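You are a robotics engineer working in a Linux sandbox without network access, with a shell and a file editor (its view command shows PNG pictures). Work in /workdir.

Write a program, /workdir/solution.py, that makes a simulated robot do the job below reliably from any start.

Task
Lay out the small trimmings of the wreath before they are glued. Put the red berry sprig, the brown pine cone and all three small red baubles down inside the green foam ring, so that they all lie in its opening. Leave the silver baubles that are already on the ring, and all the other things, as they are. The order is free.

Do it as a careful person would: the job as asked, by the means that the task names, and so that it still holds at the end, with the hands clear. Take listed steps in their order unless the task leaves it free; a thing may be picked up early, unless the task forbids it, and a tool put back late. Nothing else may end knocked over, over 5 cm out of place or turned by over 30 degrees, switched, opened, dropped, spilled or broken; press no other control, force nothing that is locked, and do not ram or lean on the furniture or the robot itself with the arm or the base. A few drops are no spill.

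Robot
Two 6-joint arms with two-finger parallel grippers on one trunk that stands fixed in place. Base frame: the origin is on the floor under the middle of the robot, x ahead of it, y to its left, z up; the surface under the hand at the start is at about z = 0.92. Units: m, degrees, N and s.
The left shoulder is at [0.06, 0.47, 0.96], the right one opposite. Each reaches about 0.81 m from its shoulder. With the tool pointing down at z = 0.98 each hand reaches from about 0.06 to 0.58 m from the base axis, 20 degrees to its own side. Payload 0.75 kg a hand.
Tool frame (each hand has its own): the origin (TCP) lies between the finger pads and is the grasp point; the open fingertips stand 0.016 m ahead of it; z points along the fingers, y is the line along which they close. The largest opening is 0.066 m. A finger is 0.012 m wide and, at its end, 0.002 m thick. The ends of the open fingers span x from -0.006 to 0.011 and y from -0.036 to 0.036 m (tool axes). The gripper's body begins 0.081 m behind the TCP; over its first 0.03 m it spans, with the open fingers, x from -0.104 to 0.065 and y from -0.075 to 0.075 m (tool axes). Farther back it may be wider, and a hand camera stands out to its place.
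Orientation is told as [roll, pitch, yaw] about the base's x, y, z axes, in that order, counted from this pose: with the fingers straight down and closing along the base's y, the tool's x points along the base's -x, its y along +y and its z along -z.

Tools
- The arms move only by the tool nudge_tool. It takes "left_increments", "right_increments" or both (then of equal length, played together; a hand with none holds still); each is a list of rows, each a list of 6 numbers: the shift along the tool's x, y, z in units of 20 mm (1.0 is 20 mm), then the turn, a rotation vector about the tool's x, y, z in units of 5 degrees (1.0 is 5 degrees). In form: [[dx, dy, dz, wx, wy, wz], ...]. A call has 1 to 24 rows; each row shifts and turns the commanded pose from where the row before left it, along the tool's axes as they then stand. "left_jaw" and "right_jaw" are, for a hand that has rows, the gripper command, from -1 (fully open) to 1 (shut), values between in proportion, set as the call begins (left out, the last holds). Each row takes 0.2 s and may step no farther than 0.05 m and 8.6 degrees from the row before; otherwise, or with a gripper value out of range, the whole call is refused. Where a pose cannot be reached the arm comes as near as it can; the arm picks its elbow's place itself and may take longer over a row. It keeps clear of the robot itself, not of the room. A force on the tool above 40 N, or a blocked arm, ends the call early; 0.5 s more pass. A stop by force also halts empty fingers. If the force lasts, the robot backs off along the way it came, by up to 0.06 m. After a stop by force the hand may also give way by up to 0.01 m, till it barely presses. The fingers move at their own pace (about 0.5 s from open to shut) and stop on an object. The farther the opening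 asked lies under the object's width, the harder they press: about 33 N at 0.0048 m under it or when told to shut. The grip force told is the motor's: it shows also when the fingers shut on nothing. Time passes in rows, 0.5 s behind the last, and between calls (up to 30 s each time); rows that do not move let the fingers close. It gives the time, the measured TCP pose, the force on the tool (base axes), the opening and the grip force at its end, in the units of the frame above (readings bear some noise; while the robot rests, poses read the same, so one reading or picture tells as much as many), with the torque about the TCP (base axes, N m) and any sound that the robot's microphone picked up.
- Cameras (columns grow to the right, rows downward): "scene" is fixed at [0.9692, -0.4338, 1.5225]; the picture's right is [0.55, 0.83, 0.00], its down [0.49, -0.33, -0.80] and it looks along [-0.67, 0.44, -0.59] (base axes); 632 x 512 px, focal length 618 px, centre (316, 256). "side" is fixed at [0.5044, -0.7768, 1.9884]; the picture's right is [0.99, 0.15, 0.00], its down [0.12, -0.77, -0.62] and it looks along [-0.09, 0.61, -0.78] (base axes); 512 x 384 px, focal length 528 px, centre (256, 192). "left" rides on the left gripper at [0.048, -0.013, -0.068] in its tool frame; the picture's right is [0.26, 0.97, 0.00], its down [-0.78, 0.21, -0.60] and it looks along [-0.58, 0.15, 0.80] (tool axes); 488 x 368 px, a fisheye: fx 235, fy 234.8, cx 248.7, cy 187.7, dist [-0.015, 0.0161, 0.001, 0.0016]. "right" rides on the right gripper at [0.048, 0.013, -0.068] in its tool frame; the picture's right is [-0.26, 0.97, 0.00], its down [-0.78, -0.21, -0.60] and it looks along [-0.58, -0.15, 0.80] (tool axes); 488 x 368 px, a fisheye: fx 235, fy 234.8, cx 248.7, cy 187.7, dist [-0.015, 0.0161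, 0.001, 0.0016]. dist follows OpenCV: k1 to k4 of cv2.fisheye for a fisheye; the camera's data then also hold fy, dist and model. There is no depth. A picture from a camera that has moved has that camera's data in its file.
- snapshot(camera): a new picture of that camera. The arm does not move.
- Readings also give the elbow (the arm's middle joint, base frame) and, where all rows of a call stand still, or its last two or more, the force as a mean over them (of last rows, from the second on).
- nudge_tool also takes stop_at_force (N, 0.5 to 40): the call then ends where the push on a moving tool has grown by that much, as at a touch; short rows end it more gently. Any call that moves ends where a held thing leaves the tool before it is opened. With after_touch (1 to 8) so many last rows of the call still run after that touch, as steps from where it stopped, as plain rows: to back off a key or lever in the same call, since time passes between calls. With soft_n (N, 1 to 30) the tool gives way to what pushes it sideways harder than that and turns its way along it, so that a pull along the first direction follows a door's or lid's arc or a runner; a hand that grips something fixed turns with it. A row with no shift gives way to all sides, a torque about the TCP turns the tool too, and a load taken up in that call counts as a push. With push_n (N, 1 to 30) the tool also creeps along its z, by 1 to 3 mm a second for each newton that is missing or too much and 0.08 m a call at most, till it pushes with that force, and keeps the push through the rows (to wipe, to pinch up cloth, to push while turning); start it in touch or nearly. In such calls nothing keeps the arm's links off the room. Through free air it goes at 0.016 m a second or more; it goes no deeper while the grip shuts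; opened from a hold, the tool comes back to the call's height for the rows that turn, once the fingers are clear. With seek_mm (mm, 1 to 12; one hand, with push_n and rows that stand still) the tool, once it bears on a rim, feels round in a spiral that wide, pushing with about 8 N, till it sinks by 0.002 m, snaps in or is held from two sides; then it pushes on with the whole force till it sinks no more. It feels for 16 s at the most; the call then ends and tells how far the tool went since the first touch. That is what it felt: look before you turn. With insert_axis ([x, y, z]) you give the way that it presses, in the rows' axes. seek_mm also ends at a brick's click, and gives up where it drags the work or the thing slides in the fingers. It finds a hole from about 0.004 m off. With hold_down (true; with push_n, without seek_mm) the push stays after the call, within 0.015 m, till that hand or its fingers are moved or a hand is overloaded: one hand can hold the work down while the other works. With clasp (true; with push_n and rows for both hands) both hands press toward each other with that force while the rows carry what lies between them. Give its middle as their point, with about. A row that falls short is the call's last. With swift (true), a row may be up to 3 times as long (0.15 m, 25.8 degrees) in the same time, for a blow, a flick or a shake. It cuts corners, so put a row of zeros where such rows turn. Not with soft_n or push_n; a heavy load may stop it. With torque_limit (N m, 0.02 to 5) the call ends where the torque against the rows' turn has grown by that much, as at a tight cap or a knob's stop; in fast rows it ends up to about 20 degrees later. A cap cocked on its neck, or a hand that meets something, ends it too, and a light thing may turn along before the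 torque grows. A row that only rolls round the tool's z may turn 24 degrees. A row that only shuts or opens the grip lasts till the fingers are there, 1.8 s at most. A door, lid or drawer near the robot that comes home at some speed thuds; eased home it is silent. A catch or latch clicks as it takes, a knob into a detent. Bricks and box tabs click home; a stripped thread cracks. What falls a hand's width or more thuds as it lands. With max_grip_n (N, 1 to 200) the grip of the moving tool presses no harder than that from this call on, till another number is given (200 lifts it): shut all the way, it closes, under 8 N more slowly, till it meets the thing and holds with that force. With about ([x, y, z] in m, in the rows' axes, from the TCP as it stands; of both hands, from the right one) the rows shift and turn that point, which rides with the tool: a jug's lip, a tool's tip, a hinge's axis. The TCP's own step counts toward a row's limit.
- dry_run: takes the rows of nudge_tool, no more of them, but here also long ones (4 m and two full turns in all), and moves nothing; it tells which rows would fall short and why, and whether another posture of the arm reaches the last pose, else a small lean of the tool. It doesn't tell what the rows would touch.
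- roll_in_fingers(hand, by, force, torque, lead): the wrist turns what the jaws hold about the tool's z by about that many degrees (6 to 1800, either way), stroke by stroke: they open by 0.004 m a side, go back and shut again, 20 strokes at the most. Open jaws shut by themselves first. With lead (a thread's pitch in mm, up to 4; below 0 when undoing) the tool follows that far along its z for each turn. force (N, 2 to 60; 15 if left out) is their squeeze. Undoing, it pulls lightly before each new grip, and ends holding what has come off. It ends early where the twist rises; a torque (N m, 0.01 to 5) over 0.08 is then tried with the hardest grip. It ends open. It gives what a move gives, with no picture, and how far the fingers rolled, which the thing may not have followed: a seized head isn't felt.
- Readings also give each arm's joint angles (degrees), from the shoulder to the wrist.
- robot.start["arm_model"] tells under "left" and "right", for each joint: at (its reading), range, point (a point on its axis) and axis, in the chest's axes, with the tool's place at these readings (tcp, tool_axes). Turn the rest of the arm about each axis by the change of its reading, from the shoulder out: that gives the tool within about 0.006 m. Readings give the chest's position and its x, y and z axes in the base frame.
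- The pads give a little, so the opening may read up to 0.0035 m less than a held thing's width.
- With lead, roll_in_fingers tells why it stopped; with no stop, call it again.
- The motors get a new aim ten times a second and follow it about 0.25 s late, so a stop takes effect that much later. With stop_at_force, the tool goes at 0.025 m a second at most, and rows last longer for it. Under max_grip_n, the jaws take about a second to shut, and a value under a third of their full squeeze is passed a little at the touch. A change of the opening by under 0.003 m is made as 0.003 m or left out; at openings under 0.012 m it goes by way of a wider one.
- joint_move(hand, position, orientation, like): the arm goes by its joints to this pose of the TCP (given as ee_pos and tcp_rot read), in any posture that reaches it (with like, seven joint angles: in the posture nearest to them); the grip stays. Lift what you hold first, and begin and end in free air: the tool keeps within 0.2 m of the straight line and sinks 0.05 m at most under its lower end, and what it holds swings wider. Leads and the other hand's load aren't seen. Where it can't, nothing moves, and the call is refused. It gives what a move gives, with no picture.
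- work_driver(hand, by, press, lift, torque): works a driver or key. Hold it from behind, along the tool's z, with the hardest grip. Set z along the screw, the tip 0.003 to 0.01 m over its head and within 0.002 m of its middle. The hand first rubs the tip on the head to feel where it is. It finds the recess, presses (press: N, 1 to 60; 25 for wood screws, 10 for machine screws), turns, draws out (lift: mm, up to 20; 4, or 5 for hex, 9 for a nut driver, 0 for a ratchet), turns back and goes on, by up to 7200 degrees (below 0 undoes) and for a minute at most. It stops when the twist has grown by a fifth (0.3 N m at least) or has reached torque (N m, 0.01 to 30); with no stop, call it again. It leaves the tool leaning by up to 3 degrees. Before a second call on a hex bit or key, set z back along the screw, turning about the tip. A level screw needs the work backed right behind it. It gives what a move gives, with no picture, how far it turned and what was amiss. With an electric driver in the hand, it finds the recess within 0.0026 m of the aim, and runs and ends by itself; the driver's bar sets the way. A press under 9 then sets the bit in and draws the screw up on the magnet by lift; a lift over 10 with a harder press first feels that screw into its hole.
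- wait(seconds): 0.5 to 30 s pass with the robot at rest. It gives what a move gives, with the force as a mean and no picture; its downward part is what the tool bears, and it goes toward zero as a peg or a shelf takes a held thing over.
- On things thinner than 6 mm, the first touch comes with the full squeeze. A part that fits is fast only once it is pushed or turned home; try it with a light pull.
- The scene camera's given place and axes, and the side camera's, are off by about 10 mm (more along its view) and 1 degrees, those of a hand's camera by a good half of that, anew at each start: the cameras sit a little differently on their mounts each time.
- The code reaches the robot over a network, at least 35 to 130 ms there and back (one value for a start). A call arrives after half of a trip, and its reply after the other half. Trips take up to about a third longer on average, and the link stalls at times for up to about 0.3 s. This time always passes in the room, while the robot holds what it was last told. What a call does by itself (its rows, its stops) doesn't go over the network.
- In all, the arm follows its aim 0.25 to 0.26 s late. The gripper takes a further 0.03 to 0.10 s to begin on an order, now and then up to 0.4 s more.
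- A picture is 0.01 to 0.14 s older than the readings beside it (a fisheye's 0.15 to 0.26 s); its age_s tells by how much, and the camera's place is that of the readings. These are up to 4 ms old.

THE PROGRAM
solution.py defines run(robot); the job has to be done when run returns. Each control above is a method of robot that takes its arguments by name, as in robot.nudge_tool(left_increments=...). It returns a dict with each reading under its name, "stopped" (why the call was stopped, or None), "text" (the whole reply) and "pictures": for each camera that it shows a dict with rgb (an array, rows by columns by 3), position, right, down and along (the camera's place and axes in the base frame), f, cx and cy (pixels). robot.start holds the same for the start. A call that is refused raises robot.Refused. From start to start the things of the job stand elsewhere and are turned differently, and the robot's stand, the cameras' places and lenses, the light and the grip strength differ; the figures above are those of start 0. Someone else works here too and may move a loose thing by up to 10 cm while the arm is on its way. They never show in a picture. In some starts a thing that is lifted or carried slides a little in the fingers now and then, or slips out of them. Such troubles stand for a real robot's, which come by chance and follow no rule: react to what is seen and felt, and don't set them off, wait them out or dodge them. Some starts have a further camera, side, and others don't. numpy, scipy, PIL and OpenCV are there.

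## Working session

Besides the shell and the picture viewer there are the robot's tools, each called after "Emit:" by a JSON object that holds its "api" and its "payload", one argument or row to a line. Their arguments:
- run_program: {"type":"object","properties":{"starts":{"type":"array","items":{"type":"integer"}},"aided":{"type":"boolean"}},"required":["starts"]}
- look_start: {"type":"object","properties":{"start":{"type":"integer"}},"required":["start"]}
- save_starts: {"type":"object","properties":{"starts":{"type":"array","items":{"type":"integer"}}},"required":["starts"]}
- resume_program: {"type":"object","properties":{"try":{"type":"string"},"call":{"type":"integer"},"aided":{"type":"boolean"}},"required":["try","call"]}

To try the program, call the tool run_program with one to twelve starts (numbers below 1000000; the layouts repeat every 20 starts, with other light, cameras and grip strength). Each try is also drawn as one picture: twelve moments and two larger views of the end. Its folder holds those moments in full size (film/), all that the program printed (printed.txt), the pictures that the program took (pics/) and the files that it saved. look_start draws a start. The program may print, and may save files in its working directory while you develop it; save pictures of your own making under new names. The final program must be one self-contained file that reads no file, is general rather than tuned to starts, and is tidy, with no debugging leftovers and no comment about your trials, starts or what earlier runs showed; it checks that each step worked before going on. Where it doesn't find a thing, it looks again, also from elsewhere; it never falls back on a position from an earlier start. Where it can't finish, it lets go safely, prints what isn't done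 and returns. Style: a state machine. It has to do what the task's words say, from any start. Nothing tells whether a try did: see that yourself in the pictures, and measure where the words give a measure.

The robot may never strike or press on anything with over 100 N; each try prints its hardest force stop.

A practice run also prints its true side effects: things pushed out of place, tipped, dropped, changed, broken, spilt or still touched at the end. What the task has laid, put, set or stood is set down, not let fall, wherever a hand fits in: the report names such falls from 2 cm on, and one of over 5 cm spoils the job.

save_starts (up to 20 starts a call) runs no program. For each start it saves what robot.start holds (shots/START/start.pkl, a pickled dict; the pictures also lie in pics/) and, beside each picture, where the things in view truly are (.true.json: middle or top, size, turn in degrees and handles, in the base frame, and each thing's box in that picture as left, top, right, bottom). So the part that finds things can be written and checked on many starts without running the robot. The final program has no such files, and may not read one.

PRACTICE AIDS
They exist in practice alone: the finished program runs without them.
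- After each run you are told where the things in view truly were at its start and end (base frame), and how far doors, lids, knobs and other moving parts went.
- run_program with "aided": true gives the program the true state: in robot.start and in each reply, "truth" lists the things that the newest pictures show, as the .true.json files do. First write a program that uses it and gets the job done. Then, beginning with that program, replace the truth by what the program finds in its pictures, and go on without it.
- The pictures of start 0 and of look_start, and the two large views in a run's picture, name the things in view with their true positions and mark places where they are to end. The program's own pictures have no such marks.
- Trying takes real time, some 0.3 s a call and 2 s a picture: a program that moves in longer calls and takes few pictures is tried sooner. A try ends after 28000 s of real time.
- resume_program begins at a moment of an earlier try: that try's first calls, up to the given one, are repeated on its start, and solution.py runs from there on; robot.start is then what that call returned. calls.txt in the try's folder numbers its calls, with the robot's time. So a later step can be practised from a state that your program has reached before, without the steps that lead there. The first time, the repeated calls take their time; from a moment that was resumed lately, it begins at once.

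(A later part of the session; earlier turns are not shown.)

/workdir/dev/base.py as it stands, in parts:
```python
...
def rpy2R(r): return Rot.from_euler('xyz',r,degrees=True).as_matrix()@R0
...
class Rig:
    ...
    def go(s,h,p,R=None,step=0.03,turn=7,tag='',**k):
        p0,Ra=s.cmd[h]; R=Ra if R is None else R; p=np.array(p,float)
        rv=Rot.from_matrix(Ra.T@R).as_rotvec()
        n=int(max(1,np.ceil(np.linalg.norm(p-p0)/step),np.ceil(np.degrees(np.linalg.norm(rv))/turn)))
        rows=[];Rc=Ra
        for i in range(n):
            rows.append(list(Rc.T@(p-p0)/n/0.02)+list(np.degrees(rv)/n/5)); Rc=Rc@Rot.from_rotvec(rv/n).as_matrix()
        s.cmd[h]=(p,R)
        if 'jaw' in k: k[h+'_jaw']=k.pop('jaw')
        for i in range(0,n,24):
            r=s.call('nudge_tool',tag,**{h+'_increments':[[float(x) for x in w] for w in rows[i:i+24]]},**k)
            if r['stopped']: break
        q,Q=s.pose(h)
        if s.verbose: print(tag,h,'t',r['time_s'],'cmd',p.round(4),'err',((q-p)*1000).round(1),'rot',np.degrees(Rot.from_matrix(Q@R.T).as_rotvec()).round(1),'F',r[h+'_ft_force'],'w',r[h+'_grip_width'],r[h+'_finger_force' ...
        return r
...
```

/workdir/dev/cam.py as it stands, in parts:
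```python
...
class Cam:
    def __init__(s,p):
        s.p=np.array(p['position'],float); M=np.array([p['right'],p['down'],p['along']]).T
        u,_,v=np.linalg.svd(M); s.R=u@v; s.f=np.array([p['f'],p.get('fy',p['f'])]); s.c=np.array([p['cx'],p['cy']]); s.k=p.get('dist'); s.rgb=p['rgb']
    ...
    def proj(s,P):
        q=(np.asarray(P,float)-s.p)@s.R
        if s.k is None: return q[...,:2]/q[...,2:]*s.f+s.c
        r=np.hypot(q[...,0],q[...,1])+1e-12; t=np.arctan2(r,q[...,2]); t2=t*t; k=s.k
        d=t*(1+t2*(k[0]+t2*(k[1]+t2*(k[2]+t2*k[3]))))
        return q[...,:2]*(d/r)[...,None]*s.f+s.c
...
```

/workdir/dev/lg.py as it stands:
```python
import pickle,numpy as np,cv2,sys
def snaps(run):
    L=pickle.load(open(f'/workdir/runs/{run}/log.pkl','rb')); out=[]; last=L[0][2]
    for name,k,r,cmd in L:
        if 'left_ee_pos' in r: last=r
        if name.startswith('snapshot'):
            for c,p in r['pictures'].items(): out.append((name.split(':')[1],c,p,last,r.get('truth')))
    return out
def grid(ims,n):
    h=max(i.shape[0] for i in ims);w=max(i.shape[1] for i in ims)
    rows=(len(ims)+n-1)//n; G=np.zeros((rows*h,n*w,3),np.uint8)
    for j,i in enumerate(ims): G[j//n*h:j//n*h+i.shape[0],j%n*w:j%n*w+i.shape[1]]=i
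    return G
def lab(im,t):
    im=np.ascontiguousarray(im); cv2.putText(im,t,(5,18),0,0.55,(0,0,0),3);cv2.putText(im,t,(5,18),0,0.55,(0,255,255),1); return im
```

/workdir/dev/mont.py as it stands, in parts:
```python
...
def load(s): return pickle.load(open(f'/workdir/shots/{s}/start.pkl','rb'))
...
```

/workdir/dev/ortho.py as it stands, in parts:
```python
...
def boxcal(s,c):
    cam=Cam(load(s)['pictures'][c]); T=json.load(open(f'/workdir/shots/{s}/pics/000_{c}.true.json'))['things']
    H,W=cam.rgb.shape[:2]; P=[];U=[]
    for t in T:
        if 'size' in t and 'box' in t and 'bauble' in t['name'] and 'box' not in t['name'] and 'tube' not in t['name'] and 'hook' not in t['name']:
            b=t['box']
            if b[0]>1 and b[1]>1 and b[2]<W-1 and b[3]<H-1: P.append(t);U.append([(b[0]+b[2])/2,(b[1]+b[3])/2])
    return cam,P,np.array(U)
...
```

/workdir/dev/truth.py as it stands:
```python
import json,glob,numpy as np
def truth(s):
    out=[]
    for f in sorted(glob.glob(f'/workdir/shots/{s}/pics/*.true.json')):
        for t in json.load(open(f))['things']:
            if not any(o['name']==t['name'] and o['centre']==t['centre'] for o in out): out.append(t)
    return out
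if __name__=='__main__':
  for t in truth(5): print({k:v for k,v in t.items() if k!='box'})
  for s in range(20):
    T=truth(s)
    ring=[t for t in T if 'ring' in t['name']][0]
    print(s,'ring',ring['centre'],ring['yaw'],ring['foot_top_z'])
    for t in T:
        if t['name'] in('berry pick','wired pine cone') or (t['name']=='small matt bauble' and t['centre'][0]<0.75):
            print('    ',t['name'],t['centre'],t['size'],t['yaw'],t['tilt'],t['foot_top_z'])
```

```bash
cd /workdir/dev; python3 - <<'E'
import pickle,numpy as np
from base import *
seen=set()
for s in (7,13,14,8):
    L=pickle.load(open(f'/workdir/runs/005_start{s}/log.pkl','rb'))
    for i,(name,k,r,cmd) in enumerate(L):
        for key in r:
            if key not in L[0][2] and key not in('taken',) and 'mean force' not in key and 'allow' not in key:
                h='right' if 'right_increments' in k else 'left'
                p,R=cmd[h]; S=np.array([.06,.47 if h=='left' else -.47,.96])
                print(s,i,key,':',str(r[key])[:300],'| wrist',np.linalg.norm(p-.2*R[:,2]-S).round(4),r[h+'_joint angles'],(np.array(r[h+'_ee_pos'])-p).round(4))
E
cat > fit.py <<'E'
import pickle,numpy as np
from scipy.spatial.transform import Rotation as Rot
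D=pickle.load(open('errs.pkl','rb'))
def screws(h,p,R):
    S=np.array([.06,.47 if h=='left' else -.47,.96]); z=R[:,2]; W=p-.2*z; d=W-S; L=np.linalg.norm(d); u=d/L
    n=np.cross([0,0,1],u); n/=np.linalg.norm(n); v=np.cross(u,n); a=(L*L+.306**2-.3**2)/(2*L); E=S+a*u+np.sqrt(max(.306**2-a*a,0))*v
    f=(W-E)/np.linalg.norm(W-E); b=np.cross(f,z); b/=np.linalg.norm(b)
    return [(np.array([0,0,1.]),S),(n,S),(n,E),(f,W),(b,W),(z,W)],S,E,W
for s,rec in D.items():
  for h in('left','right'):
    A=[];y=[]
    for r in rec:
        if r['h']!=h or r['n']<45: continue
        sc,S,E,W=screws(h,r['tcp'],r['R']); c=r['cam']
        J=np.array([np.r_[np.cross(a,c-o),a] for a,o in sc]).T
        M=np.zeros((6,6)); M[:3,:3]=r['R']; M[3:,3:]=r['R']
        B=np.zeros((6,3)); B[:3]=np.eye(3)
        reach=np.linalg.norm((r['tcp']-S)[:2])
        A.append(np.c_[J,M,B,J[:,1:3]*(reach-.5)]); y.append(r['x'])
    A=np.array(A);y=np.array(y)
    w=np.r_[[1/.0007]*3,[1/.003]*3]
    for name,pri in (('joints',np.r_[[.05]*6,[.005]*3,[.009]*3,[.003]*3,[1e-6]*2]),('+sag',np.r_[[.05]*6,[.005]*3,[.009]*3,[.003]*3,[.05]*2]),('all',np.r_[[.05]*6,[.01]*3,[.05]*3,[.02]*3,[.05]*2])):
        AA=np.vstack([(A*w[:,None]).reshape(-1,17),np.diag(1/pri)]); x=np.linalg.lstsq(AA,np.r_[(y*w).ravel(),np.zeros(17)],rcond=None)[0]
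        e=A@x-y
        print(s,h[0],name,len(y),'rms mm',(e[:,:3].std(0)*1000).round(1),'deg',np.degrees(e[:,3:].std(0)).round(2),'q',np.degrees(x[:6]).round(1),'mount',(x[6:9]*1000).round(1),np.degrees(x[9:12]).round(1),'B',(x[12:15]*1000).round(0))
E
python3 fit.py | grep -v sag
```

```text
7 37 right hand out of reach, approached as far as the arm can : row 13 (row 13: the arm is stretched; short by 0.013 m and 0.0 degrees) | wrist 0.6192 [42.8, 43.1, 0.0, 16.4, 4.0, 92.2, -6.3] [-0.0328 -0.0109  0.0157]
13 37 right hand out of reach, approached as far as the arm can : row 14 (row 14: the arm is stretched; short by 0.011 m and 0.0 degrees) | wrist 0.6205 [48.8, 43.3, 0.0, 16.1, 3.7, 91.4, -6.2] [-0.0305 -0.0134  0.0164]
8 81 stops so far : 1, the hardest at 45 N | wrist 0.3405 [24.8, -6.5, 0.0, 121.6, 0.3, 63.5, 25.6] [ 0.0018 -0.0006  0.0177]
8 81 stopped in row 4 (right hand) : the force on the tool passed its limit at 45 N (the readings are from after the stop); the commanded pose is now the measured one | wrist 0.3405 [24.8, -6.5, 0.0, 121.6, 0.3, 63.5, 25.6] [ 0.0018 -0.0006  0.0177]
8 83 stops so far : 1, the hardest at 45 N | wrist 0.3434 [24.8, -6.5, 0.0, 121.4, 0.3, 64.3, 25.3] [-0.0002 -0.0013  0.0126]
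8 85 stops so far : 1, the hardest at 45 N | wrist 0.3504 [24.8, -7.0, 0.0, 119.6, 0.3, 67.2, 25.2] [ 0.0001 -0.0013  0.01  ]
8 87 stops so far : 1, the hardest at 45 N | wrist 0.3611 [24.8, -8.5, 0.0, 117.1, 0.3, 71.2, 25.2] [-0.0001 -0.0011  0.01  ]
8 89 stops so far : 1, the hardest at 45 N | wrist 0.3847 [24.8, -10.4, 0.0, 111.3, 0.3, 78.8, 25.2] [ 0.0001 -0.0013  0.0093]
8 91 stops so far : 1, the hardest at 45 N | wrist 0.4456 [22.9, -30.4, 0.0, 94.6, 0.4, 115.3, 23.6] [-0.0023 -0.002   0.0096]
7 l joints 13 rms mm [0.2 0.4 0.5] deg [0.05 0.04 0.04] q [ 0.1  0.1 -0.1  0.  -0.  -2. ] mount [-1.9  5.8 -0.1] [-0.  -1.1 -0.1] B [-3.  2. -1.]
7 l all 13 rms mm [0.2 0.3 0.4] deg [0.05 0.05 0.04] q [ 0.1  0.3 -0.3 -0.   0.1 -0.9] mount [-2.3  5.2 -1.3] [-0.  -1.1 -1.1] B [-4.  2. -2.]
7 r joints 28 rms mm [0.4 0.5 0.7] deg [0.08 0.08 0.08] q [ 1.5  0.6 -0.3 -4.7  0.1 -1.1] mount [-7.1 -0.8 10.2] [-0.2 -0.6 -0. ] B [-3.  5.  1.]
7 r all 28 rms mm [0.4 0.5 0.7] deg [0.08 0.09 0.08] q [ 1.5  0.5 -0.3 -4.7  0.1 -0.6] mount [-7.3 -1.1  9.7] [-0.2 -0.6 -0.6] B [-4.  6.  1.]
13 l joints 13 rms mm [0.3 0.6 0.9] deg [0.09 0.08 0.04] q [ 0.1  0.3 -0.4 -0.4 -1.1  0.3] mount [ 5.3 -5.1  2.4] [-0.1 -0.3  0. ] B [-7.  0. -0.]
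13 l all 13 rms mm [0.3 0.5 0.9] deg [0.09 0.09 0.04] q [ 0.1  0.6 -0.5 -0.4 -1.2  0.2] mount [ 5.3 -5.   2.5] [-0.1 -0.3  0.2] B [-7.  1.  0.]
13 r joints 28 rms mm [0.6 0.6 0.4] deg [0.11 0.09 0.16] q [-1.7 -0.6  0.4  5.  -0.2 -1.9] mount [ 4.6 -1.7  0.8] [-0.3 -0.7 -0. ] B [-0. -4.  1.]
13 r all 28 rms mm [0.6 0.6 0.4] deg [0.09 0.1  0.16] q [-1.7 -0.4  0.2  5.  -0.2 -1.1] mount [ 4.8 -2.1  0.8] [-0.4 -0.7 -0.9] B [-1. -5.  1.]
14 l joints 11 rms mm [0.2 0.8 0.6] deg [0.08 0.16 0.07] q [ 0.2  0.4 -0.9 -1.5  0.3  1.4] mount [ 5.2 -3.8 -5.5] [-0.2 -0.3  0.1] B [-3.  2.  3.]
14 l all 11 rms mm [0.2 0.5 0.4] deg [0.09 0.15 0.07] q [ 0.1  0.5  0.4 -1.5 -1.   0.7] mount [ 6.1 -4.1  0.8] [-0.1 -0.3  0.8] B [-6.  7. 17.]
14 r joints 28 rms mm [0.6 0.7 0.6] deg [0.18 0.09 0.12] q [-0.6 -0.2  0.4  1.7  2.5  1.5] mount [-4.1 -3.5  4.3] [-0.4 -0.2  0.1] B [ 7. -6.  4.]
14 r all 28 rms mm [0.5 0.7 0.6] deg [0.16 0.12 0.1 ] q [-0.5 -0.2  0.4  1.6  2.5  0.7] mount [-4.3 -2.4  1.6] [-0.5 -0.1  1.1] B [ 9. -7.  2.]
8 l joints 13 rms mm [0.8 0.7 0.7] deg [0.1  0.13 0.14] q [-0.7 -0.6  0.5  0.9 -0.8 -1.3] mount [ 2.5 -1.5 -3. ] [-0.4 -0.3 -0. ] B [-1. -1. -4.]
8 l all 13 rms mm [0.6 0.5 0.4] deg [0.11 0.13 0.13] q [-0.9 -1.3  1.1  1.  -1.  -0.7] mount [ 1.3 -0.2 -8.3] [-0.4 -0.  -0.9] B [  1.  -3. -11.]
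8 r joints 27 rms mm [0.5 0.3 0.5] deg [0.1  0.14 0.13] q [-0.3 -0.9  1.2  0.7 -1.2  3.6] mount [ 3.4 -1.9  0. ] [ 0.2 -0.   0.1] B [-3.  2. -1.]
8 r all 27 rms mm [0.5 0.3 0.6] deg [0.09 0.12 0.1 ] q [-0.4 -1.2  1.6  0.8 -1.2  2. ] mount [ 2.9 -0.7  2.3] [ 0.3 -0.   1.6] B [-2.  3.  1.]
```

```bash
cd /workdir
cd dev; cat > tipfit.py <<'E'
from lg import *; from mont import load; from cam import *; from base import rpy2R
from scipy.optimize import least_squares
from scipy.ndimage import map_coordinates
def toolcam(pic,rd,h):
    cam=Cam(pic); R=rpy2R(rd[h+'_tcp_rot']); p=np.array(rd[h+'_ee_pos']); cam.p=R.T@(cam.p-p); cam.R=R.T@cam.R; return cam
def outline(g):
    xa,xb,w,zt,a1,a2,b1,b2,th=g; P=[];N=[]
    for s in(-1,1):
        A=np.array([xa,s*w,zt]);B=np.array([xb,s*w,zt]);A2=A+[0,s*th,0]
        for o,d,ts,n in ((A,B-A,np.linspace(.2,.8,5),[0,-s,0.3]),(B,np.array([-a1,s*a2,-1]),np.linspace(.003,.03,10),[-1,-s,0]),(A2,np.array([b1,s*b2,-1]),np.linspace(.002,.024,10),[1,0,0.5])):
            for t in ts: P.append([o+t*d,o+(t+1e-3)*d,o+t*d+1e-3*np.array(n)])
    return np.array(P)
def pn(cam,O,off=np.zeros(3)):
    U=cam.proj(O-off[...,None,None,:]); t=U[...,1,:]-U[...,0,:]; n=np.stack([-t[...,1],t[...,0]],-1); n/=np.linalg.norm(n,axis=-1,keepdims=True)
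    n*=np.sign((n*(U[...,2,:]-U[...,0,:])).sum(-1))[...,None]; return U[...,0,:],n
samp=lambda I,U: map_coordinates(I,[U[...,1],U[...,0]],order=1,mode='nearest')
g0=np.array([.0085,-.0035,.033,.016,.34,.03,.34,.39,.001])
data=[]
for s in range(20):
    d=load(s)
    for h in('left','right'):
        cam=toolcam(d['pictures'][h],d,h); I=cam.rgb.astype(np.float32).mean(-1)
        if s in(7,13,14,8): I=np.sort([p['rgb'].mean(-1) for t,c,p,l,T in snaps(f'005_start{s}') if c==h],0)[-3]
        L=cv2.GaussianBlur(np.log(I+15).astype(np.float32),(0,0),1.2)
        a=np.arange(-.016,.0161,.0015); off=np.stack(np.meshgrid(a,a,a),-1).reshape(-1,3)
        U,n=pn(cam,outline(g0),off); sc=np.clip(samp(L,U+3*n)-samp(L,U-3*n),-.5,.8).mean(1); k=sc.argmax()
        data.append([s,h,cam,I,off[k],sc[k]])
g=g0.copy()
for it in range(4):
    E=[]
    for s,h,cam,I,off,sc in data:
        U,n=pn(cam,outline(g),off); t=np.arange(-6,6.01,.25); pr=samp(cv2.GaussianBlur((I**1.0).astype(np.float32),(0,0),.7),U[:,None]+t[:,None]*n[:,None]); gr=np.gradient(pr,axis=1)
        k=gr.argmax(1); E.append((U+t[k,None]*n,gr.max(1)>2))
    def res(x):
        r=[]; O=outline(x[:9])
        for i,(d,(e,ok)) in enumerate(zip(data,E)):
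            o=x[9+3*i:12+3*i]; U,n=pn(d[2],O,o); r+=[((U-e)*n).sum(1)*ok/.5,o/.02]
        return np.concatenate(r+[(x[:9]-g0)/[1e-4,.003,1e-5,1e-5,.1,.1,.1,.1,.002]])
    r=least_squares(res,np.r_[g,np.concatenate([d[4] for d in data])],loss='cauchy',x_scale=.01,max_nfev=12); g=r.x[:9]
    for i,d in enumerate(data): d[4]=r.x[9+3*i:12+3*i]
    print(g.round(4),np.median(abs(r.fun)))
for h in('left','right'):
    O=np.array([d[4] for d in data if d[1]==h])*1000; print(h,O.mean(0).round(1),O.std(0).round(1),'min score',min(d[5] for d in data if d[1]==h))
for d in data:
    if d[0] in(7,13,14,8,0,6): print(d[0],d[1],(d[4]*1000).round(1))
ims=[]
for s,h,cam,I,off,sc in data[::3][:12]:
    im=cv2.cvtColor((255*(I/255)**.5).astype(np.uint8),cv2.COLOR_GRAY2BGR); im=cv2.resize(im[95:265,90:410],None,fx=1.5,fy=1.5)
    for u in pn(cam,outline(g),off)[0]: cv2.circle(im,tuple(((u-[90,95]+.5)*1.5).astype(int)),1,(0,0,255),-1)
    ims.append(im)
cv2.imwrite('a.png',grid(ims,4))
E
time python3 tipfit.py
```

```text
[0.0085 0.     0.0311 0.016  0.3273 0.0603 0.3211 0.3857 0.0014] 1.156850381279684
[0.0086 0.0015 0.0302 0.016  0.3255 0.0656 0.3179 0.3849 0.0018] 0.9449222227861337
[ 0.0075 -0.0014  0.0307  0.016   0.3526  0.094   0.2115  0.3653  0.003 ] 0.5182458353044802
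[ 0.0078 -0.0009  0.0308  0.016   0.3615  0.0991  0.2179  0.3737  0.0032] 0.47126437187051573
left [-0.5  1.4  6.6] [5.3 5.1 5.2] min score 0.4160891
right [-2.2 -0.6  5.6] [4.7 3.8 4.9] min score 0.4528005
0 left [-0.3  6.2 14.8]
0 right [-13.3   4.6  -4.6]
6 left [ 4.  -0.3  3.9]
6 right [ 5.3  7.8 -5. ]
7 left [-5.   6.3  6.1]
7 right [-8.7 -0.5 14.4]
8 left [-2.6 -2.4  3.1]
8 right [ 0.5 -3.9  7.9]
13 left [ 2.8 -3.5 10.2]
13 right [0.6 0.1 6.8]
14 left [ 2.5 -4.4 -0.2]
14 right [-5.8 -4.2  7.4]
real	0m18.651s
user	0m21.154s
sys	0m0.779s
```

View /workdir/dev/a.png

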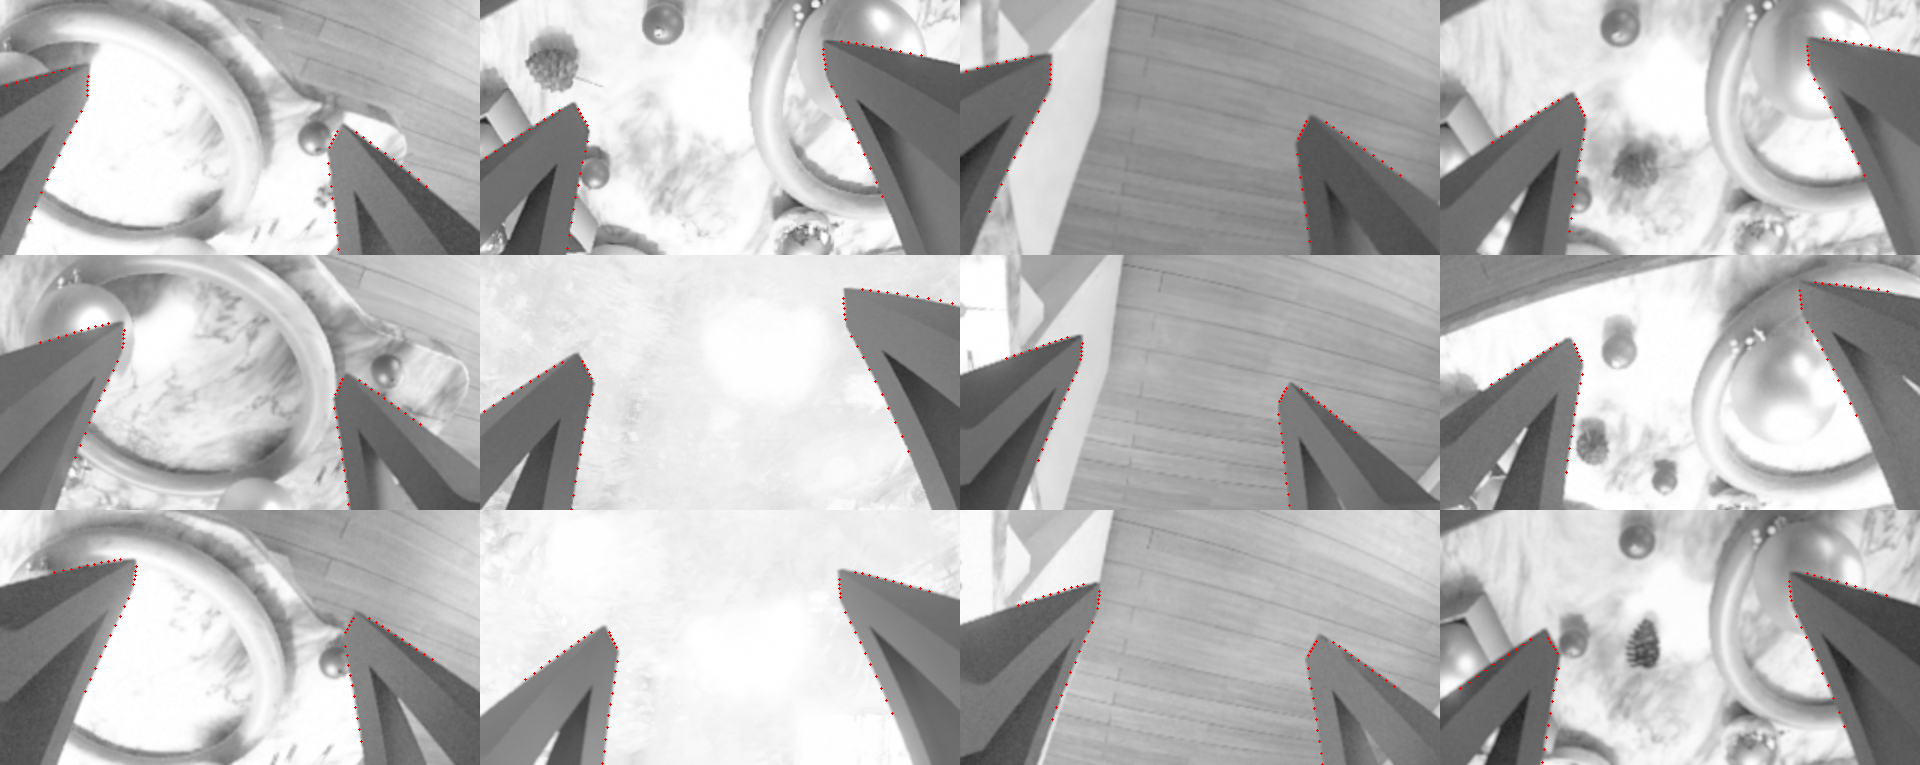

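```bash
cd /workdir/dev; python3 - <<'E'
s=open('tipfit.py').read()
s=s.replace("xa,xb,w,zt,a1,a2,b1,b2,th=g;","xa,xb,w,zt,a1,a2,b1,b2,th=g; xa=.005-xb; w=.033; zt=.016;").replace("g0=np.array([.0085,-.0035,.033,.016,.34,.03,.34,.39,.001])","g0=np.array([.0085,-.0022,.033,.016,.36,.1,.22,.37,.003])")
open('tipfit.py','w').write(s)
E
python3 tipfit.py | tail -16
```

```text
[ 0.0085 -0.0024  0.033   0.016   0.3731  0.1037  0.1907  0.4528  0.0022] 0.47926954552995116
[ 0.0085 -0.0024  0.033   0.016   0.3726  0.1037  0.1913  0.4495  0.002 ] 0.4774905154409391
left [1.4 0.6 1. ] [5.7 5.5 5.5] min score 0.62999
right [-0.2  0.3  0.9] [4.7 4.  4.8] min score 0.665651
0 left [1.7 5.8 9.5]
0 right [-8.8  5.1  6.4]
6 left [ 6.2 -1.1 -1.8]
6 right [  7.5   9.3 -11.3]
7 left [-3.5  5.9  0.3]
7 right [-7.4  0.3  9.6]
8 left [-0.8 -3.5 -2.6]
8 right [ 2.4 -3.1  2.3]
13 left [ 4.9 -4.8  4.7]
13 right [2.6 0.9 1.2]
14 left [ 4.5 -5.5 -6.3]
14 right [-4.4 -3.6  2. ]
```

```bash
mkdir -p /workdir/src; cd /workdir/src; cat > p1_geometry.py <<'E'
"""Lay the berry sprig, the pine cone and the three red baubles inside the foam ring.

The hands first survey the table. Matching the table's grain between all pictures calibrates
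the cameras and the arms, so that things and hands are known in one frame. Each trimming is then
found, taken, carried and set down by a plan that keeps the hand clear of everything else.
"""
from dataclasses import dataclass, field
from enum import Enum, auto

import cv2
import numpy as np
from scipy import ndimage
from scipy.optimize import least_squares, minimize
from scipy.spatial.transform import Rotation

HANDS = ("left", "right")
TABLE_Z = 0.92
UP = np.array([0.0, 0.0, 1.0])
TOOL_DOWN = np.diag([-1.0, 1.0, -1.0])
PAD = np.array([0.0025, 0.0, 0.0])          # middle of the finger pads, tool frame
TIP_Z = 0.016
FULL_OPENING = 0.066


# ---------------------------------------------------------------------------- geometry

def unit(v):
    return v / (np.linalg.norm(v, axis=-1, keepdims=True) + 1e-12)


def norm(v):
    return np.linalg.norm(v, axis=-1)


def wrap(angle):
    return (angle + np.pi) % (2 * np.pi) - np.pi


def heading(angle):
    """Level unit vector(s) at the given angle(s) from the base's x."""
    return np.stack([np.cos(angle), np.sin(angle), np.zeros_like(angle)], -1)


def turn(rotvec):
    return Rotation.from_rotvec(rotvec).as_matrix()


def blur(image, sigma):
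    return cv2.GaussianBlur(image.astype(np.float32), (0, 0), sigma)


def sample(image, uv, outside=0.0):
    """Bilinear look-up of a one-channel picture at pixel positions of any shape."""
    return ndimage.map_coordinates(image, [uv[..., 1], uv[..., 0]], order=1, cval=outside)


def axes_of(pose):
    """Tool axes of pose(s) [x, y, z, lean x, lean y, yaw]: the hand, pointing down, is turned
    by yaw, and its fingers then lean toward the lean vector by that vector's length."""
    pose = np.asarray(pose)
    flat = pose.reshape(-1, 6)
    lean = np.stack([flat[:, 4], -flat[:, 3], np.zeros(len(flat))], -1)
    axes = turn(lean) @ turn(flat[:, 5:] * UP) @ TOOL_DOWN
    return axes.reshape(pose.shape[:-1] + (3, 3))


def pose_of(position, axes, near_yaw):
    """Inverse of axes_of, with the yaw taken within half a turn of near_yaw."""
    along = axes[:, 2]
    lean = unit(along[:2]) * np.arccos(np.clip(-along[2], -1, 1))
    level = turn([-lean[1], lean[0], 0.0]) @ axes @ TOOL_DOWN
    yaw = near_yaw + wrap(np.arctan2(level[1, 0], level[0, 0]) - near_yaw)
    return np.r_[position, lean, yaw]


def read_tool(reply, hand):
    axes = Rotation.from_euler("xyz", reply[hand + "_tcp_rot"], degrees=True).as_matrix()
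    return np.array(reply[hand + "_ee_pos"], float), axes @ TOOL_DOWN


class Linkage:
    """The arm's geometry, elbow up."""

    def __init__(self, start, hand):
        model = start["arm_model"][hand]
        shoulder, elbow, wrist = (np.array(model["point"][i]) for i in (1, 3, 5))
        self.shoulder = shoulder + start["chest position"]
        self.side = np.sign(self.shoulder[1])
        self.upper, self.fore = norm(elbow - shoulder), norm(wrist - elbow)
        self.hand = norm(np.array(model["tcp"]) - wrist)
        self.reach = self.upper + self.fore

    def joints(self, position, axes):
        """Elbow and wrist for tool pose(s)."""
        wrist = position - self.hand * axes[..., 2]
        span = np.minimum(norm(wrist - self.shoulder), self.reach)[..., None]
        out = unit(wrist - self.shoulder)
        rise = unit(UP - out * out[..., 2:])
        base = (span ** 2 + self.upper ** 2 - self.fore ** 2) / (2 * span)
        height = np.sqrt(np.maximum(self.upper ** 2 - base ** 2, 0))
        return self.shoulder + base * out + height * rise, wrist

    def screws(self, position, axes):
        """Axis and a point on it for each of the six joints."""
        elbow, wrist = self.joints(position, axes)
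        level = unit(np.cross(UP, wrist - self.shoulder))
        forearm = unit(wrist - elbow)
        return [(UP, self.shoulder), (level, self.shoulder), (level, elbow), (forearm, wrist),
                (unit(np.cross(forearm, axes[:, 2])), wrist), (axes[:, 2], wrist)]

    def bearing(self, point):
        offset = point[..., :2] - self.shoulder[:2]
        return np.arctan2(offset[..., 1], offset[..., 0])

    def pull_in(self, position, axes, spare):
        """Shift position(s) level toward the shoulder till that much reach is to spare."""
        offset = position - self.hand * axes[..., 2] - self.shoulder
        room = np.sqrt(np.maximum((self.reach - spare) ** 2 - offset[..., 2] ** 2, 0.01))
        excess = np.maximum(norm(offset[..., :2]) - room, 0)
        return position - excess[..., None] * unit(offset * [1, 1, 0])


class Camera:
    """A pinhole or fisheye lens at a place; the axes' columns are right, down and along."""

    def __init__(self, lens, position, axes):
        self.lens, self.position, self.axes = lens, position, axes
        self.focal = np.array([lens["f"], lens.get("fy", lens["f"])])
        self.centre = np.array([lens["cx"], lens["cy"]])
        self.dist = lens.get("dist")

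    def _stretch(self, angle):
        k, square = self.dist, angle * angle
        return 1 + square * (k[0] + square * (k[1] + square * (k[2] + square * k[3])))

    def project(self, points):
        local = (points - self.position) @ self.axes
        if self.dist is None:
            flat = local[..., :2] / np.maximum(local[..., 2:], 1e-3)
        else:
            radius = np.hypot(local[..., 0], local[..., 1]) + 1e-12
            angle = np.arctan2(radius, local[..., 2])
            flat = local[..., :2] * (angle * self._stretch(angle) / radius)[..., None]
        return flat * self.focal + self.centre

    def local_rays(self, uv):
        flat = (uv - self.centre) / self.focal
        if self.dist is None:
            return unit(np.concatenate([flat, np.ones_like(flat[..., :1])], -1))
        radius = norm(flat)[..., None]
        angle = radius
        for _ in range(5):
            angle = radius / self._stretch(angle)
        return np.concatenate([unit(flat) * np.sin(angle), np.cos(angle)], -1)

    def land(self, local_rays, height):
        """Where rays, given in the camera's axes, meet a level plane."""
        rays = local_rays @ self.axes.T
        return self.position + rays * (height - self.position[2]) / np.minimum(rays[..., 2:], -1e-3)

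    def hit(self, uv, height):
        return self.land(self.local_rays(uv), height)

    def rim(self, centres, radius, count):
        """Points on the outline of sphere(s) as seen from here: shape (..., count, 3)."""
        offset = centres - self.position
        ahead = unit(offset)
        across = unit(np.cross(ahead, self.axes[:, 1]))
        angle = np.arange(count)[:, None] * 2 * np.pi / count
        spokes = across[..., None, :] * np.cos(angle) + np.cross(ahead, across)[..., None, :] * np.sin(angle)
        widen = radius / np.sqrt(np.maximum(1 - (radius / norm(offset)) ** 2, 0.05))
        return centres[..., None, :] + spokes * widen[..., None, None]


class Grid:
    """Square cells over the part of the table that the arms can work on."""
    LOW, HIGH = np.array([0.15, -0.72]), np.array([0.95, 0.66])

    def __init__(self, step):
        self.step = step
        x, y = (np.arange(low, high, step) for low, high in zip(self.LOW, self.HIGH))
        self.xy = np.stack(np.meshgrid(x, y, indexing="ij"), -1)
        self.shape = self.xy.shape[:2]

    def points(self, height):
        return np.dstack([self.xy, np.full(self.shape, height)])

    def look_up(self, values, points):
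        index = np.rint((points[..., :2] - self.LOW) / self.step).astype(int)
        return values[np.clip(index[..., 0], 0, self.shape[0] - 1),
                      np.clip(index[..., 1], 0, self.shape[1] - 1)]


COARSE, FINE = Grid(0.003), Grid(0.0015)


def finger_corners(opening, side):
    """Corners of one finger's convex hull in the tool frame."""
    return np.array([[PAD[0] + x, side * (opening / 2 + y), z]
                     for half, thick, z in ((0.006, 0.002, TIP_Z), (0.029, 0.028, -0.048))
                     for x in (-half, half) for y in (0.0, thick)])
E
cat > p2_calibration.py <<'E'


# ---------------------------------------------------------------------------- calibration

class View:
    """One picture, with the readings that belong to it."""

    def __init__(self, name, picture, reply, links):
        self.name, self.lens = name, picture
        self.rgb = picture["rgb"].astype(np.float32)
        left, _, right = np.linalg.svd(np.array([picture[k] for k in ("right", "down", "along")]).T)
        self.told = Camera(picture, np.array(picture["position"], float), left @ right)
        self.tools = {hand: read_tool(reply, hand) for hand in HANDS}
        self.openings = {hand: reply[hand + "_grip_width"] for hand in HANDS}
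        self.on_hand = name in HANDS
        if self.on_hand:
            position, axes = self.tools[name]
            self.screws = links[name].screws(position, axes)
            self.mount = Camera(picture, axes.T @ (self.told.position - position), axes.T @ self.told.axes)
        self.camera = self.told
        self.masks = {}


def table_grain(view, grid):
    """The table's grain seen from above, evened in contrast, and where it could be seen."""
    red, green = view.rgb[..., 0], view.rgb[..., 1]
    plain = ((view.rgb.max(-1) > 70) & (view.rgb.min(-1) < 250)
             & (red < 1.5 * green) & (green < 1.02 * red + 5))
    plain = cv2.erode(plain.astype(np.uint8), np.ones((3, 3)))
    points = grid.points(TABLE_Z)
    u, v = np.moveaxis(view.camera.project(points).astype(np.float32), -1, 0)
    steep = unit(points - view.camera.position)[..., 2] < -0.35
    seen = (cv2.remap(plain, u, v, cv2.INTER_NEAREST) * steep).astype(np.float32)
    smoothing = (0.8 if view.on_hand else 0.4) * grid.step / FINE.step
    shade = cv2.remap(blur(np.log(view.rgb.mean(-1) + 8), smoothing), u, v, cv2.INTER_LINEAR)

    def mean(values, sigma):
        return blur(values * seen, sigma) / (blur(seen, sigma) + 1e-3)

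    grain = mean(shade, 0.9) - mean(shade, 5)
    return grain / np.sqrt(mean(grain ** 2, 8) + 0.015 ** 2) * seen, seen


def match_grain(first, second, grid, search, half=12):
    """Pairs of table points at which two views show the same patch of grain."""
    (patches, seen), (target, target_seen) = table_grain(first, grid), table_grain(second, grid)
    usable = (cv2.blur(seen, (2 * half + 1,) * 2) > 0.7) & (target_seen > 0)
    span = int(round(search / grid.step))
    edge, stride = half + span, int(round(0.018 / grid.step))
    target = np.pad(target, span)
    here, there = [], []
    for i in range(half, grid.shape[0] - half, stride):
        for j in range(half, grid.shape[1] - half, stride):
            if not usable[i, j]:
                continue
            fit = cv2.matchTemplate(target[i - half:i + edge + span + 1, j - half:j + edge + span + 1],
                                    patches[i - half:i + half + 1, j - half:j + half + 1],
                                    cv2.TM_CCORR_NORMED)
            _, best, _, (b, a) = cv2.minMaxLoc(fit)
            if best < 0.5 or min(a, b) == 0 or max(a, b) == 2 * span:
                continue
            sides = np.array([[fit[a - 1, b], fit[a + 1, b]], [fit[a, b - 1], fit[a, b + 1]]])
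            fraction = (sides[:, 1] - sides[:, 0]) / (2 * (2 * best - sides.sum(1)) + 1e-9)
            here.append(grid.xy[i, j])
            there.append(grid.xy[i, j] + grid.step * (np.array([a, b]) - span + fraction))
    if len(here) < 10:
        return None
    here, there = np.array(here), np.array(there)
    _, agree = cv2.findHomography(here, there, cv2.RANSAC, 1.2 * grid.step)
    if agree is None or agree.sum() < max(10, 0.15 * len(here)):
        return None
    keep = agree.ravel() > 0
    return [np.c_[points[keep], np.full(keep.sum(), TABLE_Z)] for points in (here, there)]


def finger_outline():
    """Points on the open fingers' outline, each with one along the edge and one outside it."""
    rows = []
    for side in (-1, 1):
        front = np.array([0.0074, side * FULL_OPENING / 2, 0.015])
        back = front - [0.0098, 0, 0]
        edges = ((front, back - front, np.linspace(0.2, 0.8, 5), [0, -side, 0.3]),
                 (back, [-0.373, side * 0.104, -1], np.linspace(0.003, 0.03, 10), [-1, -side, 0]),
                 (front + [0, side * 0.002, 0], [0.191, side * 0.45, -1],
                  np.linspace(0.002, 0.024, 10), [1, 0, 0.5]))
        for origin, way, steps, outward in edges:
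            for step in steps:
                point = origin + step * np.array(way)
                rows.append([point, point + 1e-3 * unit(np.array(way)), point + 1e-3 * np.array(outward)])
    return np.array(rows)


def find_mount_shift(views):
    """How far a hand's camera sits from its told place, from where the open fingers appear."""
    bright = np.max([view.rgb.mean(-1) for view in views], 0)
    outline, camera = finger_outline(), views[0].mount

    def edge_of(shift):
        point, along, outside = np.moveaxis(camera.project(outline - shift[..., None, None, :]), -2, 0)
        normal = unit((along - point)[..., ::-1] * [-1, 1])
        return point, normal * np.sign((normal * (outside - point)).sum(-1, keepdims=True))

    steps = np.arange(-0.021, 0.0211, 0.0015)
    shifts = np.stack(np.meshgrid(steps, steps, steps), -1).reshape(-1, 3)
    point, normal = edge_of(shifts)
    shade = blur(np.log(bright + 15), 1.2)
    contrast = sample(shade, point + 3 * normal) - sample(shade, point - 3 * normal)
    shift = shifts[np.clip(contrast, -0.5, 1.2).mean(1).argmax()]
    across, smooth = np.arange(-6, 6.01, 0.25), blur(bright, 0.7)

    def misfit(trial, found):
        point, normal = edge_of(trial)
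        return ((point - found) * normal).sum(1)

    for _ in range(3):
        point, normal = edge_of(shift)
        profile = sample(smooth, point[:, None] + across[:, None] * normal[:, None])
        found = point + across[np.gradient(profile, axis=1).argmax(1), None] * normal
        shift = least_squares(misfit, shift, loss="soft_l1", f_scale=0.5, x_scale=0.01, args=(found,)).x
    return shift


class Calibration:
    """Corrections to the told poses, fitted so that all pictures agree on the table's grain.

    A fixed camera has a shift and a turn. An arm has six joint offsets, a shift of its foot,
    and a shift and a turn of its camera's mount."""
    FIXED_SPREAD = np.array([0.015] * 3 + [0.018] * 3)
    ARM_SPREAD = np.array([0.02] * 3 + [0.05] * 3 + [0.003] * 3 + [0.008] * 3 + [0.009] * 3)

    def __init__(self, links, names):
        self.links = links
        self.spread = {name: self.ARM_SPREAD if name in HANDS else self.FIXED_SPREAD for name in names}
        self.values = {name: np.zeros(len(spread)) for name, spread in self.spread.items()}
        self.mount_shifts, self.pairs = {}, {}

    @staticmethod
    def _bend(position, axes, screws, values):
        turns = turn(np.array([axis for axis, _ in screws]) * values[:6, None])
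        for (_, point), matrix in zip(screws[::-1], turns[::-1]):
            position, axes = point + matrix @ (position - point), matrix @ axes
        return position + values[6:9], axes

    def true_tool(self, hand, position, axes):
        """Where the tool is when it reads this pose."""
        return self._bend(position, axes, self.links[hand].screws(position, axes), self.values[hand])

    def reading_for(self, hand, position, axes):
        """What the tool reads when it is at this pose."""
        read_position, read_axes = position, axes
        for _ in range(4):
            at_position, at_axes = self.true_tool(hand, read_position, read_axes)
            read_position, read_axes = read_position + position - at_position, axes @ at_axes.T @ read_axes
        return read_position, read_axes

    def camera(self, view, values=None):
        values = self.values[view.name] if values is None else values
        if not view.on_hand:
            return Camera(view.lens, view.told.position + values[:3], turn(values[3:]) @ view.told.axes)
        position, axes = self._bend(*view.tools[view.name], view.screws, values)
        return Camera(view.lens, position + axes @ (view.mount.position + values[9:12]),
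                      axes @ turn(values[12:]) @ view.mount.axes)

    def place(self, views):
        for view in views:
            view.camera, view.masks = self.camera(view), {}

    def link(self, first, second, grid, search):
        """Match two views and keep the matches; returns their number."""
        self.place((first, second))
        points = match_grain(first, second, grid, search)
        if points is None:
            self.pairs.pop((first, second), None)
            return 0
        self.pairs[first, second] = [unit((spots - view.camera.position) @ view.camera.axes)
                                     for view, spots in zip((first, second), points)]
        return len(points[0])

    def see_fingers(self, hand, views):
        self.mount_shifts[hand] = (views[0].mount.position, find_mount_shift(views))

    def _misfits(self, values, names):
        """Gaps between matched table points, for all pairs with a camera among the names."""
        cameras, gaps = {}, {}
        for views, rays in self.pairs.items():
            if views[0].name in names or views[1].name in names:
                for view in views:
                    if view not in cameras:
                        cameras[view] = self.camera(view, values[view.name])
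                spots = [cameras[view].land(ray, TABLE_Z) for view, ray in zip(views, rays)]
                gaps[views] = (spots[0] - spots[1])[:, :2]
        return gaps

    def _priors(self, values):
        rows = [values[name] / spread for name, spread in self.spread.items()]
        tips = PAD + TIP_Z * UP
        for hand, (told, shift) in self.mount_shifts.items():
            fitted = (tips - told - values[hand][9:12]) @ turn(values[hand][12:])
            rows.append((fitted - (tips - told - shift)) / 0.0004)
        return np.concatenate(rows)

    def solve(self, tolerances, names=None):
        """One robust Gauss-Newton step for each tolerance, on the named cameras' corrections."""
        names = names or list(self.values)
        for tolerance in tolerances:
            gaps = self._misfits(self.values, names)
            weights = {views: 1 / np.sqrt((1 + (norm(gap)[:, None] / tolerance) ** 2) ** 2
                                          * (1 + len(gap) / 30)) / 0.001
                       for views, gap in gaps.items()}

            def stack(values, changed):
                moved = {**gaps, **self._misfits(values, changed)}
                return np.concatenate([(moved[views] * weight).ravel() for views, weight in weights.items()]
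                                      + [self._priors(values)])

            now, columns = stack(self.values, ()), []
            for name in names:
                for nudge in np.eye(len(self.values[name])) * 1e-6:
                    columns.append((stack({**self.values, name: self.values[name] + nudge}, (name,)) - now) / 1e-6)
            step = np.linalg.lstsq(np.array(columns).T, -now, rcond=None)[0]
            for name in names:
                count = len(self.values[name])
                self.values[name], step = self.values[name] + step[:count], step[count:]

    def agreeing(self, name):
        """Number of this camera's matches that the corrections explain."""
        return sum(int((norm(gap) < 0.003).sum()) for gap in self._misfits(self.values, (name,)).values())

    def survey(self, views):
        """Fit all corrections to views of the fixed cameras and of both hands, open."""
        fixed = [view for view in views if not view.on_hand]
        pairs = [(a, b) for a in views for b in fixed if a.on_hand or fixed.index(a) > fixed.index(b)]
        by_hand = {hand: [view for view in views if view.name == hand] for hand in HANDS}
        for hand, own in by_hand.items():
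            self.see_fingers(hand, own)
            pairs += list(zip(own[1:], own))
        pairs.append((by_hand["left"][-1], by_hand["right"][-1]))
        for grid, search, tolerances in ((COARSE, 0.09, (1.0, 0.03, 0.01, 0.005, 0.003)),
                                         (FINE, 0.012, (0.005, 0.002, 0.002))):
            for first, second in pairs:
                self.link(first, second, grid, search)
            self.solve(tolerances)
        self.place(views)
        return all(self.agreeing(hand) > 100 for hand in HANDS)

    def refine(self, view, reference):
        """Improve an arm's corrections with one more picture of its camera."""
        if self.link(view, reference, FINE, 0.009):
            self.solve((0.003,), [view.name])
        self.place([view])
E
cd ../dev; cat > cal.py <<'E'
import pickle,time,json,sys
for f in('p1_geometry','p2_calibration'): exec(open(f'/workdir/src/{f}.py').read())
from ortho import boxcal
def views_of(run,tags=('survey','parked')):
    L=pickle.load(open(f'/workdir/runs/{run}/log.pkl','rb')); st=L[0][2]; last=st
    links={h:Linkage(st,h) for h in HANDS}; V=[]; O=[]
    if 'side' in st['pictures']: V.append(View('side',st['pictures']['side'],st,links))
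    for name,k,r,cmd in L[1:]:
        if 'left_ee_pos' in r: last=r
        if name.startswith('snapshot'):
            c=k['camera']; (V if name.split(':')[1] in tags else O).append(View(c,r['pictures'][c],last,links))
    return st,links,V,O
if __name__=='__main__':
  for s in(7,13,14,8):
    st,links,V,O=views_of(f'005_start{s}')
    for useside in(1,0):
        W=[v for v in V if useside or v.name!='side']
        t=time.time(); cal=Calibration(links,{v.name for v in W}); ok=cal.survey(W)
        print(s,ok,'%.1fs'%(time.time()-t),[len(r[0]) for r in cal.pairs.values()],[cal.agreeing(n) for n in cal.values])
        _,P,U=boxcal(s,'scene'); sc=[v for v in W if v.name=='scene'][0]
        e=np.array([sc.camera.hit(u,t['centre'][2])-t['centre'] for t,u in zip(P,U) if 'small' in t['name']])[:,:2]*1000
        print('   scene err',e.round(0).tolist())
        E=[]
        for v in O:
            cal.place([v]); m=match_grain(v,sc,FINE,0.012)
            E.append(np.nan if m is None else np.median(norm(m[0]-m[1]))*1000)
        print('   pred',np.round(E,1).tolist())
E
python3 cal.py
```

```text
7 True 9.5s [431, 156, 178, 208, 226, 215, 274, 127, 269, 179, 285, 186, 299, 215, 201, 300, 250, 193] [1501, 2081, 1861, 1958]
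   scene err [[4.0, -6.0], [5.0, -7.0], [2.0, -7.0]]
   pred [1.7, 1.2, 1.6, 1.6, 1.9, 1.9, 1.5, 1.6, 1.8, 2.0, 7.9, 1.7, 1.9, 1.6, 1.8, 4.2, 5.0, 4.6, 3.6, 3.5, 1.9, 0.9, 2.2, 1.5, 1.4, 1.3, 1.5, 1.8, 1.6, 1.4, 1.4, 1.9, 1.9, 2.1, 2.0]
7 True 6.3s [180, 232, 290, 263, 274, 288, 204, 180, 317, 255, 190] [1527, 1579, 1259]
   scene err [[3.0, -7.0], [5.0, -8.0], [2.0, -9.0]]
   pred [1.9, 1.5, 1.9, 1.9, 2.0, 2.3, 1.9, 1.9, 2.3, 2.4, 8.2, 1.6, 1.8, 1.5, 2.4, 3.8, 4.3, 4.1, 3.3, 3.3, 1.5, 1.1, 2.0, 1.0, 1.0, 1.0, 0.9, 1.1, 1.1, 0.9, 0.7, 1.1, 1.2, 1.4, 1.5]
13 True 9.6s [490, 230, 189, 191, 172, 295, 258, 166, 118, 209, 156, 169, 120, 197, 183, 211, 193, 126] [1748, 1445, 1830, 1503]
   scene err [[5.0, 4.0], [7.0, 3.0], [5.0, 4.0]]
   pred [1.1, 1.4, 1.4, 1.5, 1.1, 1.5, 1.5, 1.6, 1.3, 1.4, 2.9, 1.9, 1.9, 1.6, 3.1, 2.6, 2.7, 2.9, 2.8, 2.5, 2.1, 2.1, 2.2, 2.2, 2.2, 2.2, 2.6, 2.2, 2.8, 2.8, 2.9, 3.2, 2.7, 2.8, 2.0]
13 True 5.9s [189, 174, 259, 111, 143, 129, 200, 166, 231, 188, 137] [1004, 928, 1123]
   scene err [[6.0, 4.0], [8.0, 4.0], [6.0, 4.0]]
   pred [1.2, 1.4, 1.4, 1.4, 1.0, 1.6, 1.5, 1.5, 1.3, 1.5, 2.6, 1.8, 2.0, 1.7, 2.8, 2.0, 2.2, 2.2, 2.2, 2.0, 2.2, 1.5, 2.2, 2.0, 1.7, 2.0, 1.8, 1.6, 2.1, 2.0, 1.7, 2.3, 1.8, 2.0, 1.8]
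14 True 8.6s [426, 39, 207, 175, 120, 116, 168, 196, 205, 242, 242, 246, 64, 150, 233, 184, 35, 72] [1383, 1778, 923, 1430]
   scene err [[1.0, -1.0], [5.0, -2.0], [-1.0, -4.0]]
   pred [3.5, 4.8, 5.0, 3.2, 3.6, 3.6, 4.4, 4.6, 3.7, 4.2, 0.6, 1.4, 1.6, 1.3, 0.6, 1.3, 2.5, 2.7, 1.9, 1.5, 1.4, 1.4, 1.2, 1.6, 1.5, 1.9, 1.6, 1.9, 2.1, 1.9, 2.1, 2.1, 2.3, 2.1, 1.9]
14 True 5.9s [36, 179, 118, 189, 247, 253, 57, 155, 250, 188, 63] [1017, 1185, 587]
   scene err [[0.0, -3.0], [7.0, -4.0], [-2.0, -6.0]]
   pred [3.8, 4.9, 5.5, 3.6, 3.8, 3.6, 4.5, 4.5, 4.1, 4.3, 0.8, 1.6, 2.1, 1.5, 0.7, 1.6, 2.8, 2.9, 2.2, 1.5, 1.4, 1.2, 0.9, 1.5, 1.2, 1.6, 1.4, 1.7, 1.7, 1.5, 1.6, 1.5, 2.0, 1.6, 1.4]
8 True 8.9s [465, 108, 85, 166, 150, 74, 75, 113, 201, 202, 206, 186, 174, 81, 128, 197, 52, 66] [1287, 1356, 904, 1267]
   scene err [[6.0, 0.0], [5.0, -1.0], [5.0, 1.0]]
   pred [0.7, 0.5, 1.0, 1.0, 0.9, 0.8, 0.8, 0.6, 0.7, 0.7, 1.5, 1.1, 1.7, 1.3, 1.1, 2.1, 2.2, 2.3, 2.8, 2.3, 0.8, 1.1, 1.2, 1.2, 1.5, 1.4, 2.0, 2.1, 1.7, 1.9, 1.7, 2.2, 1.7, 1.8, 1.2]
8 True 6.0s [90, 154, 112, 198, 178, 164, 82, 111, 204, 51, 62] [790, 840, 587]
   scene err [[7.0, 0.0], [6.0, -1.0], [6.0, 1.0]]
   pred [0.9, 0.7, 1.1, 1.2, 0.9, 0.8, 0.9, 0.7, 0.6, 0.7, 1.7, 1.7, 1.9, 1.8, 1.6, 2.4, 2.6, 2.6, 3.0, 2.6, 1.2, 1.2, 1.2, 1.6, 2.1, 2.0, 2.8, 3.0, 2.4, 2.5, 2.5, 2.8, 2.5, 2.4, 1.7]
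```

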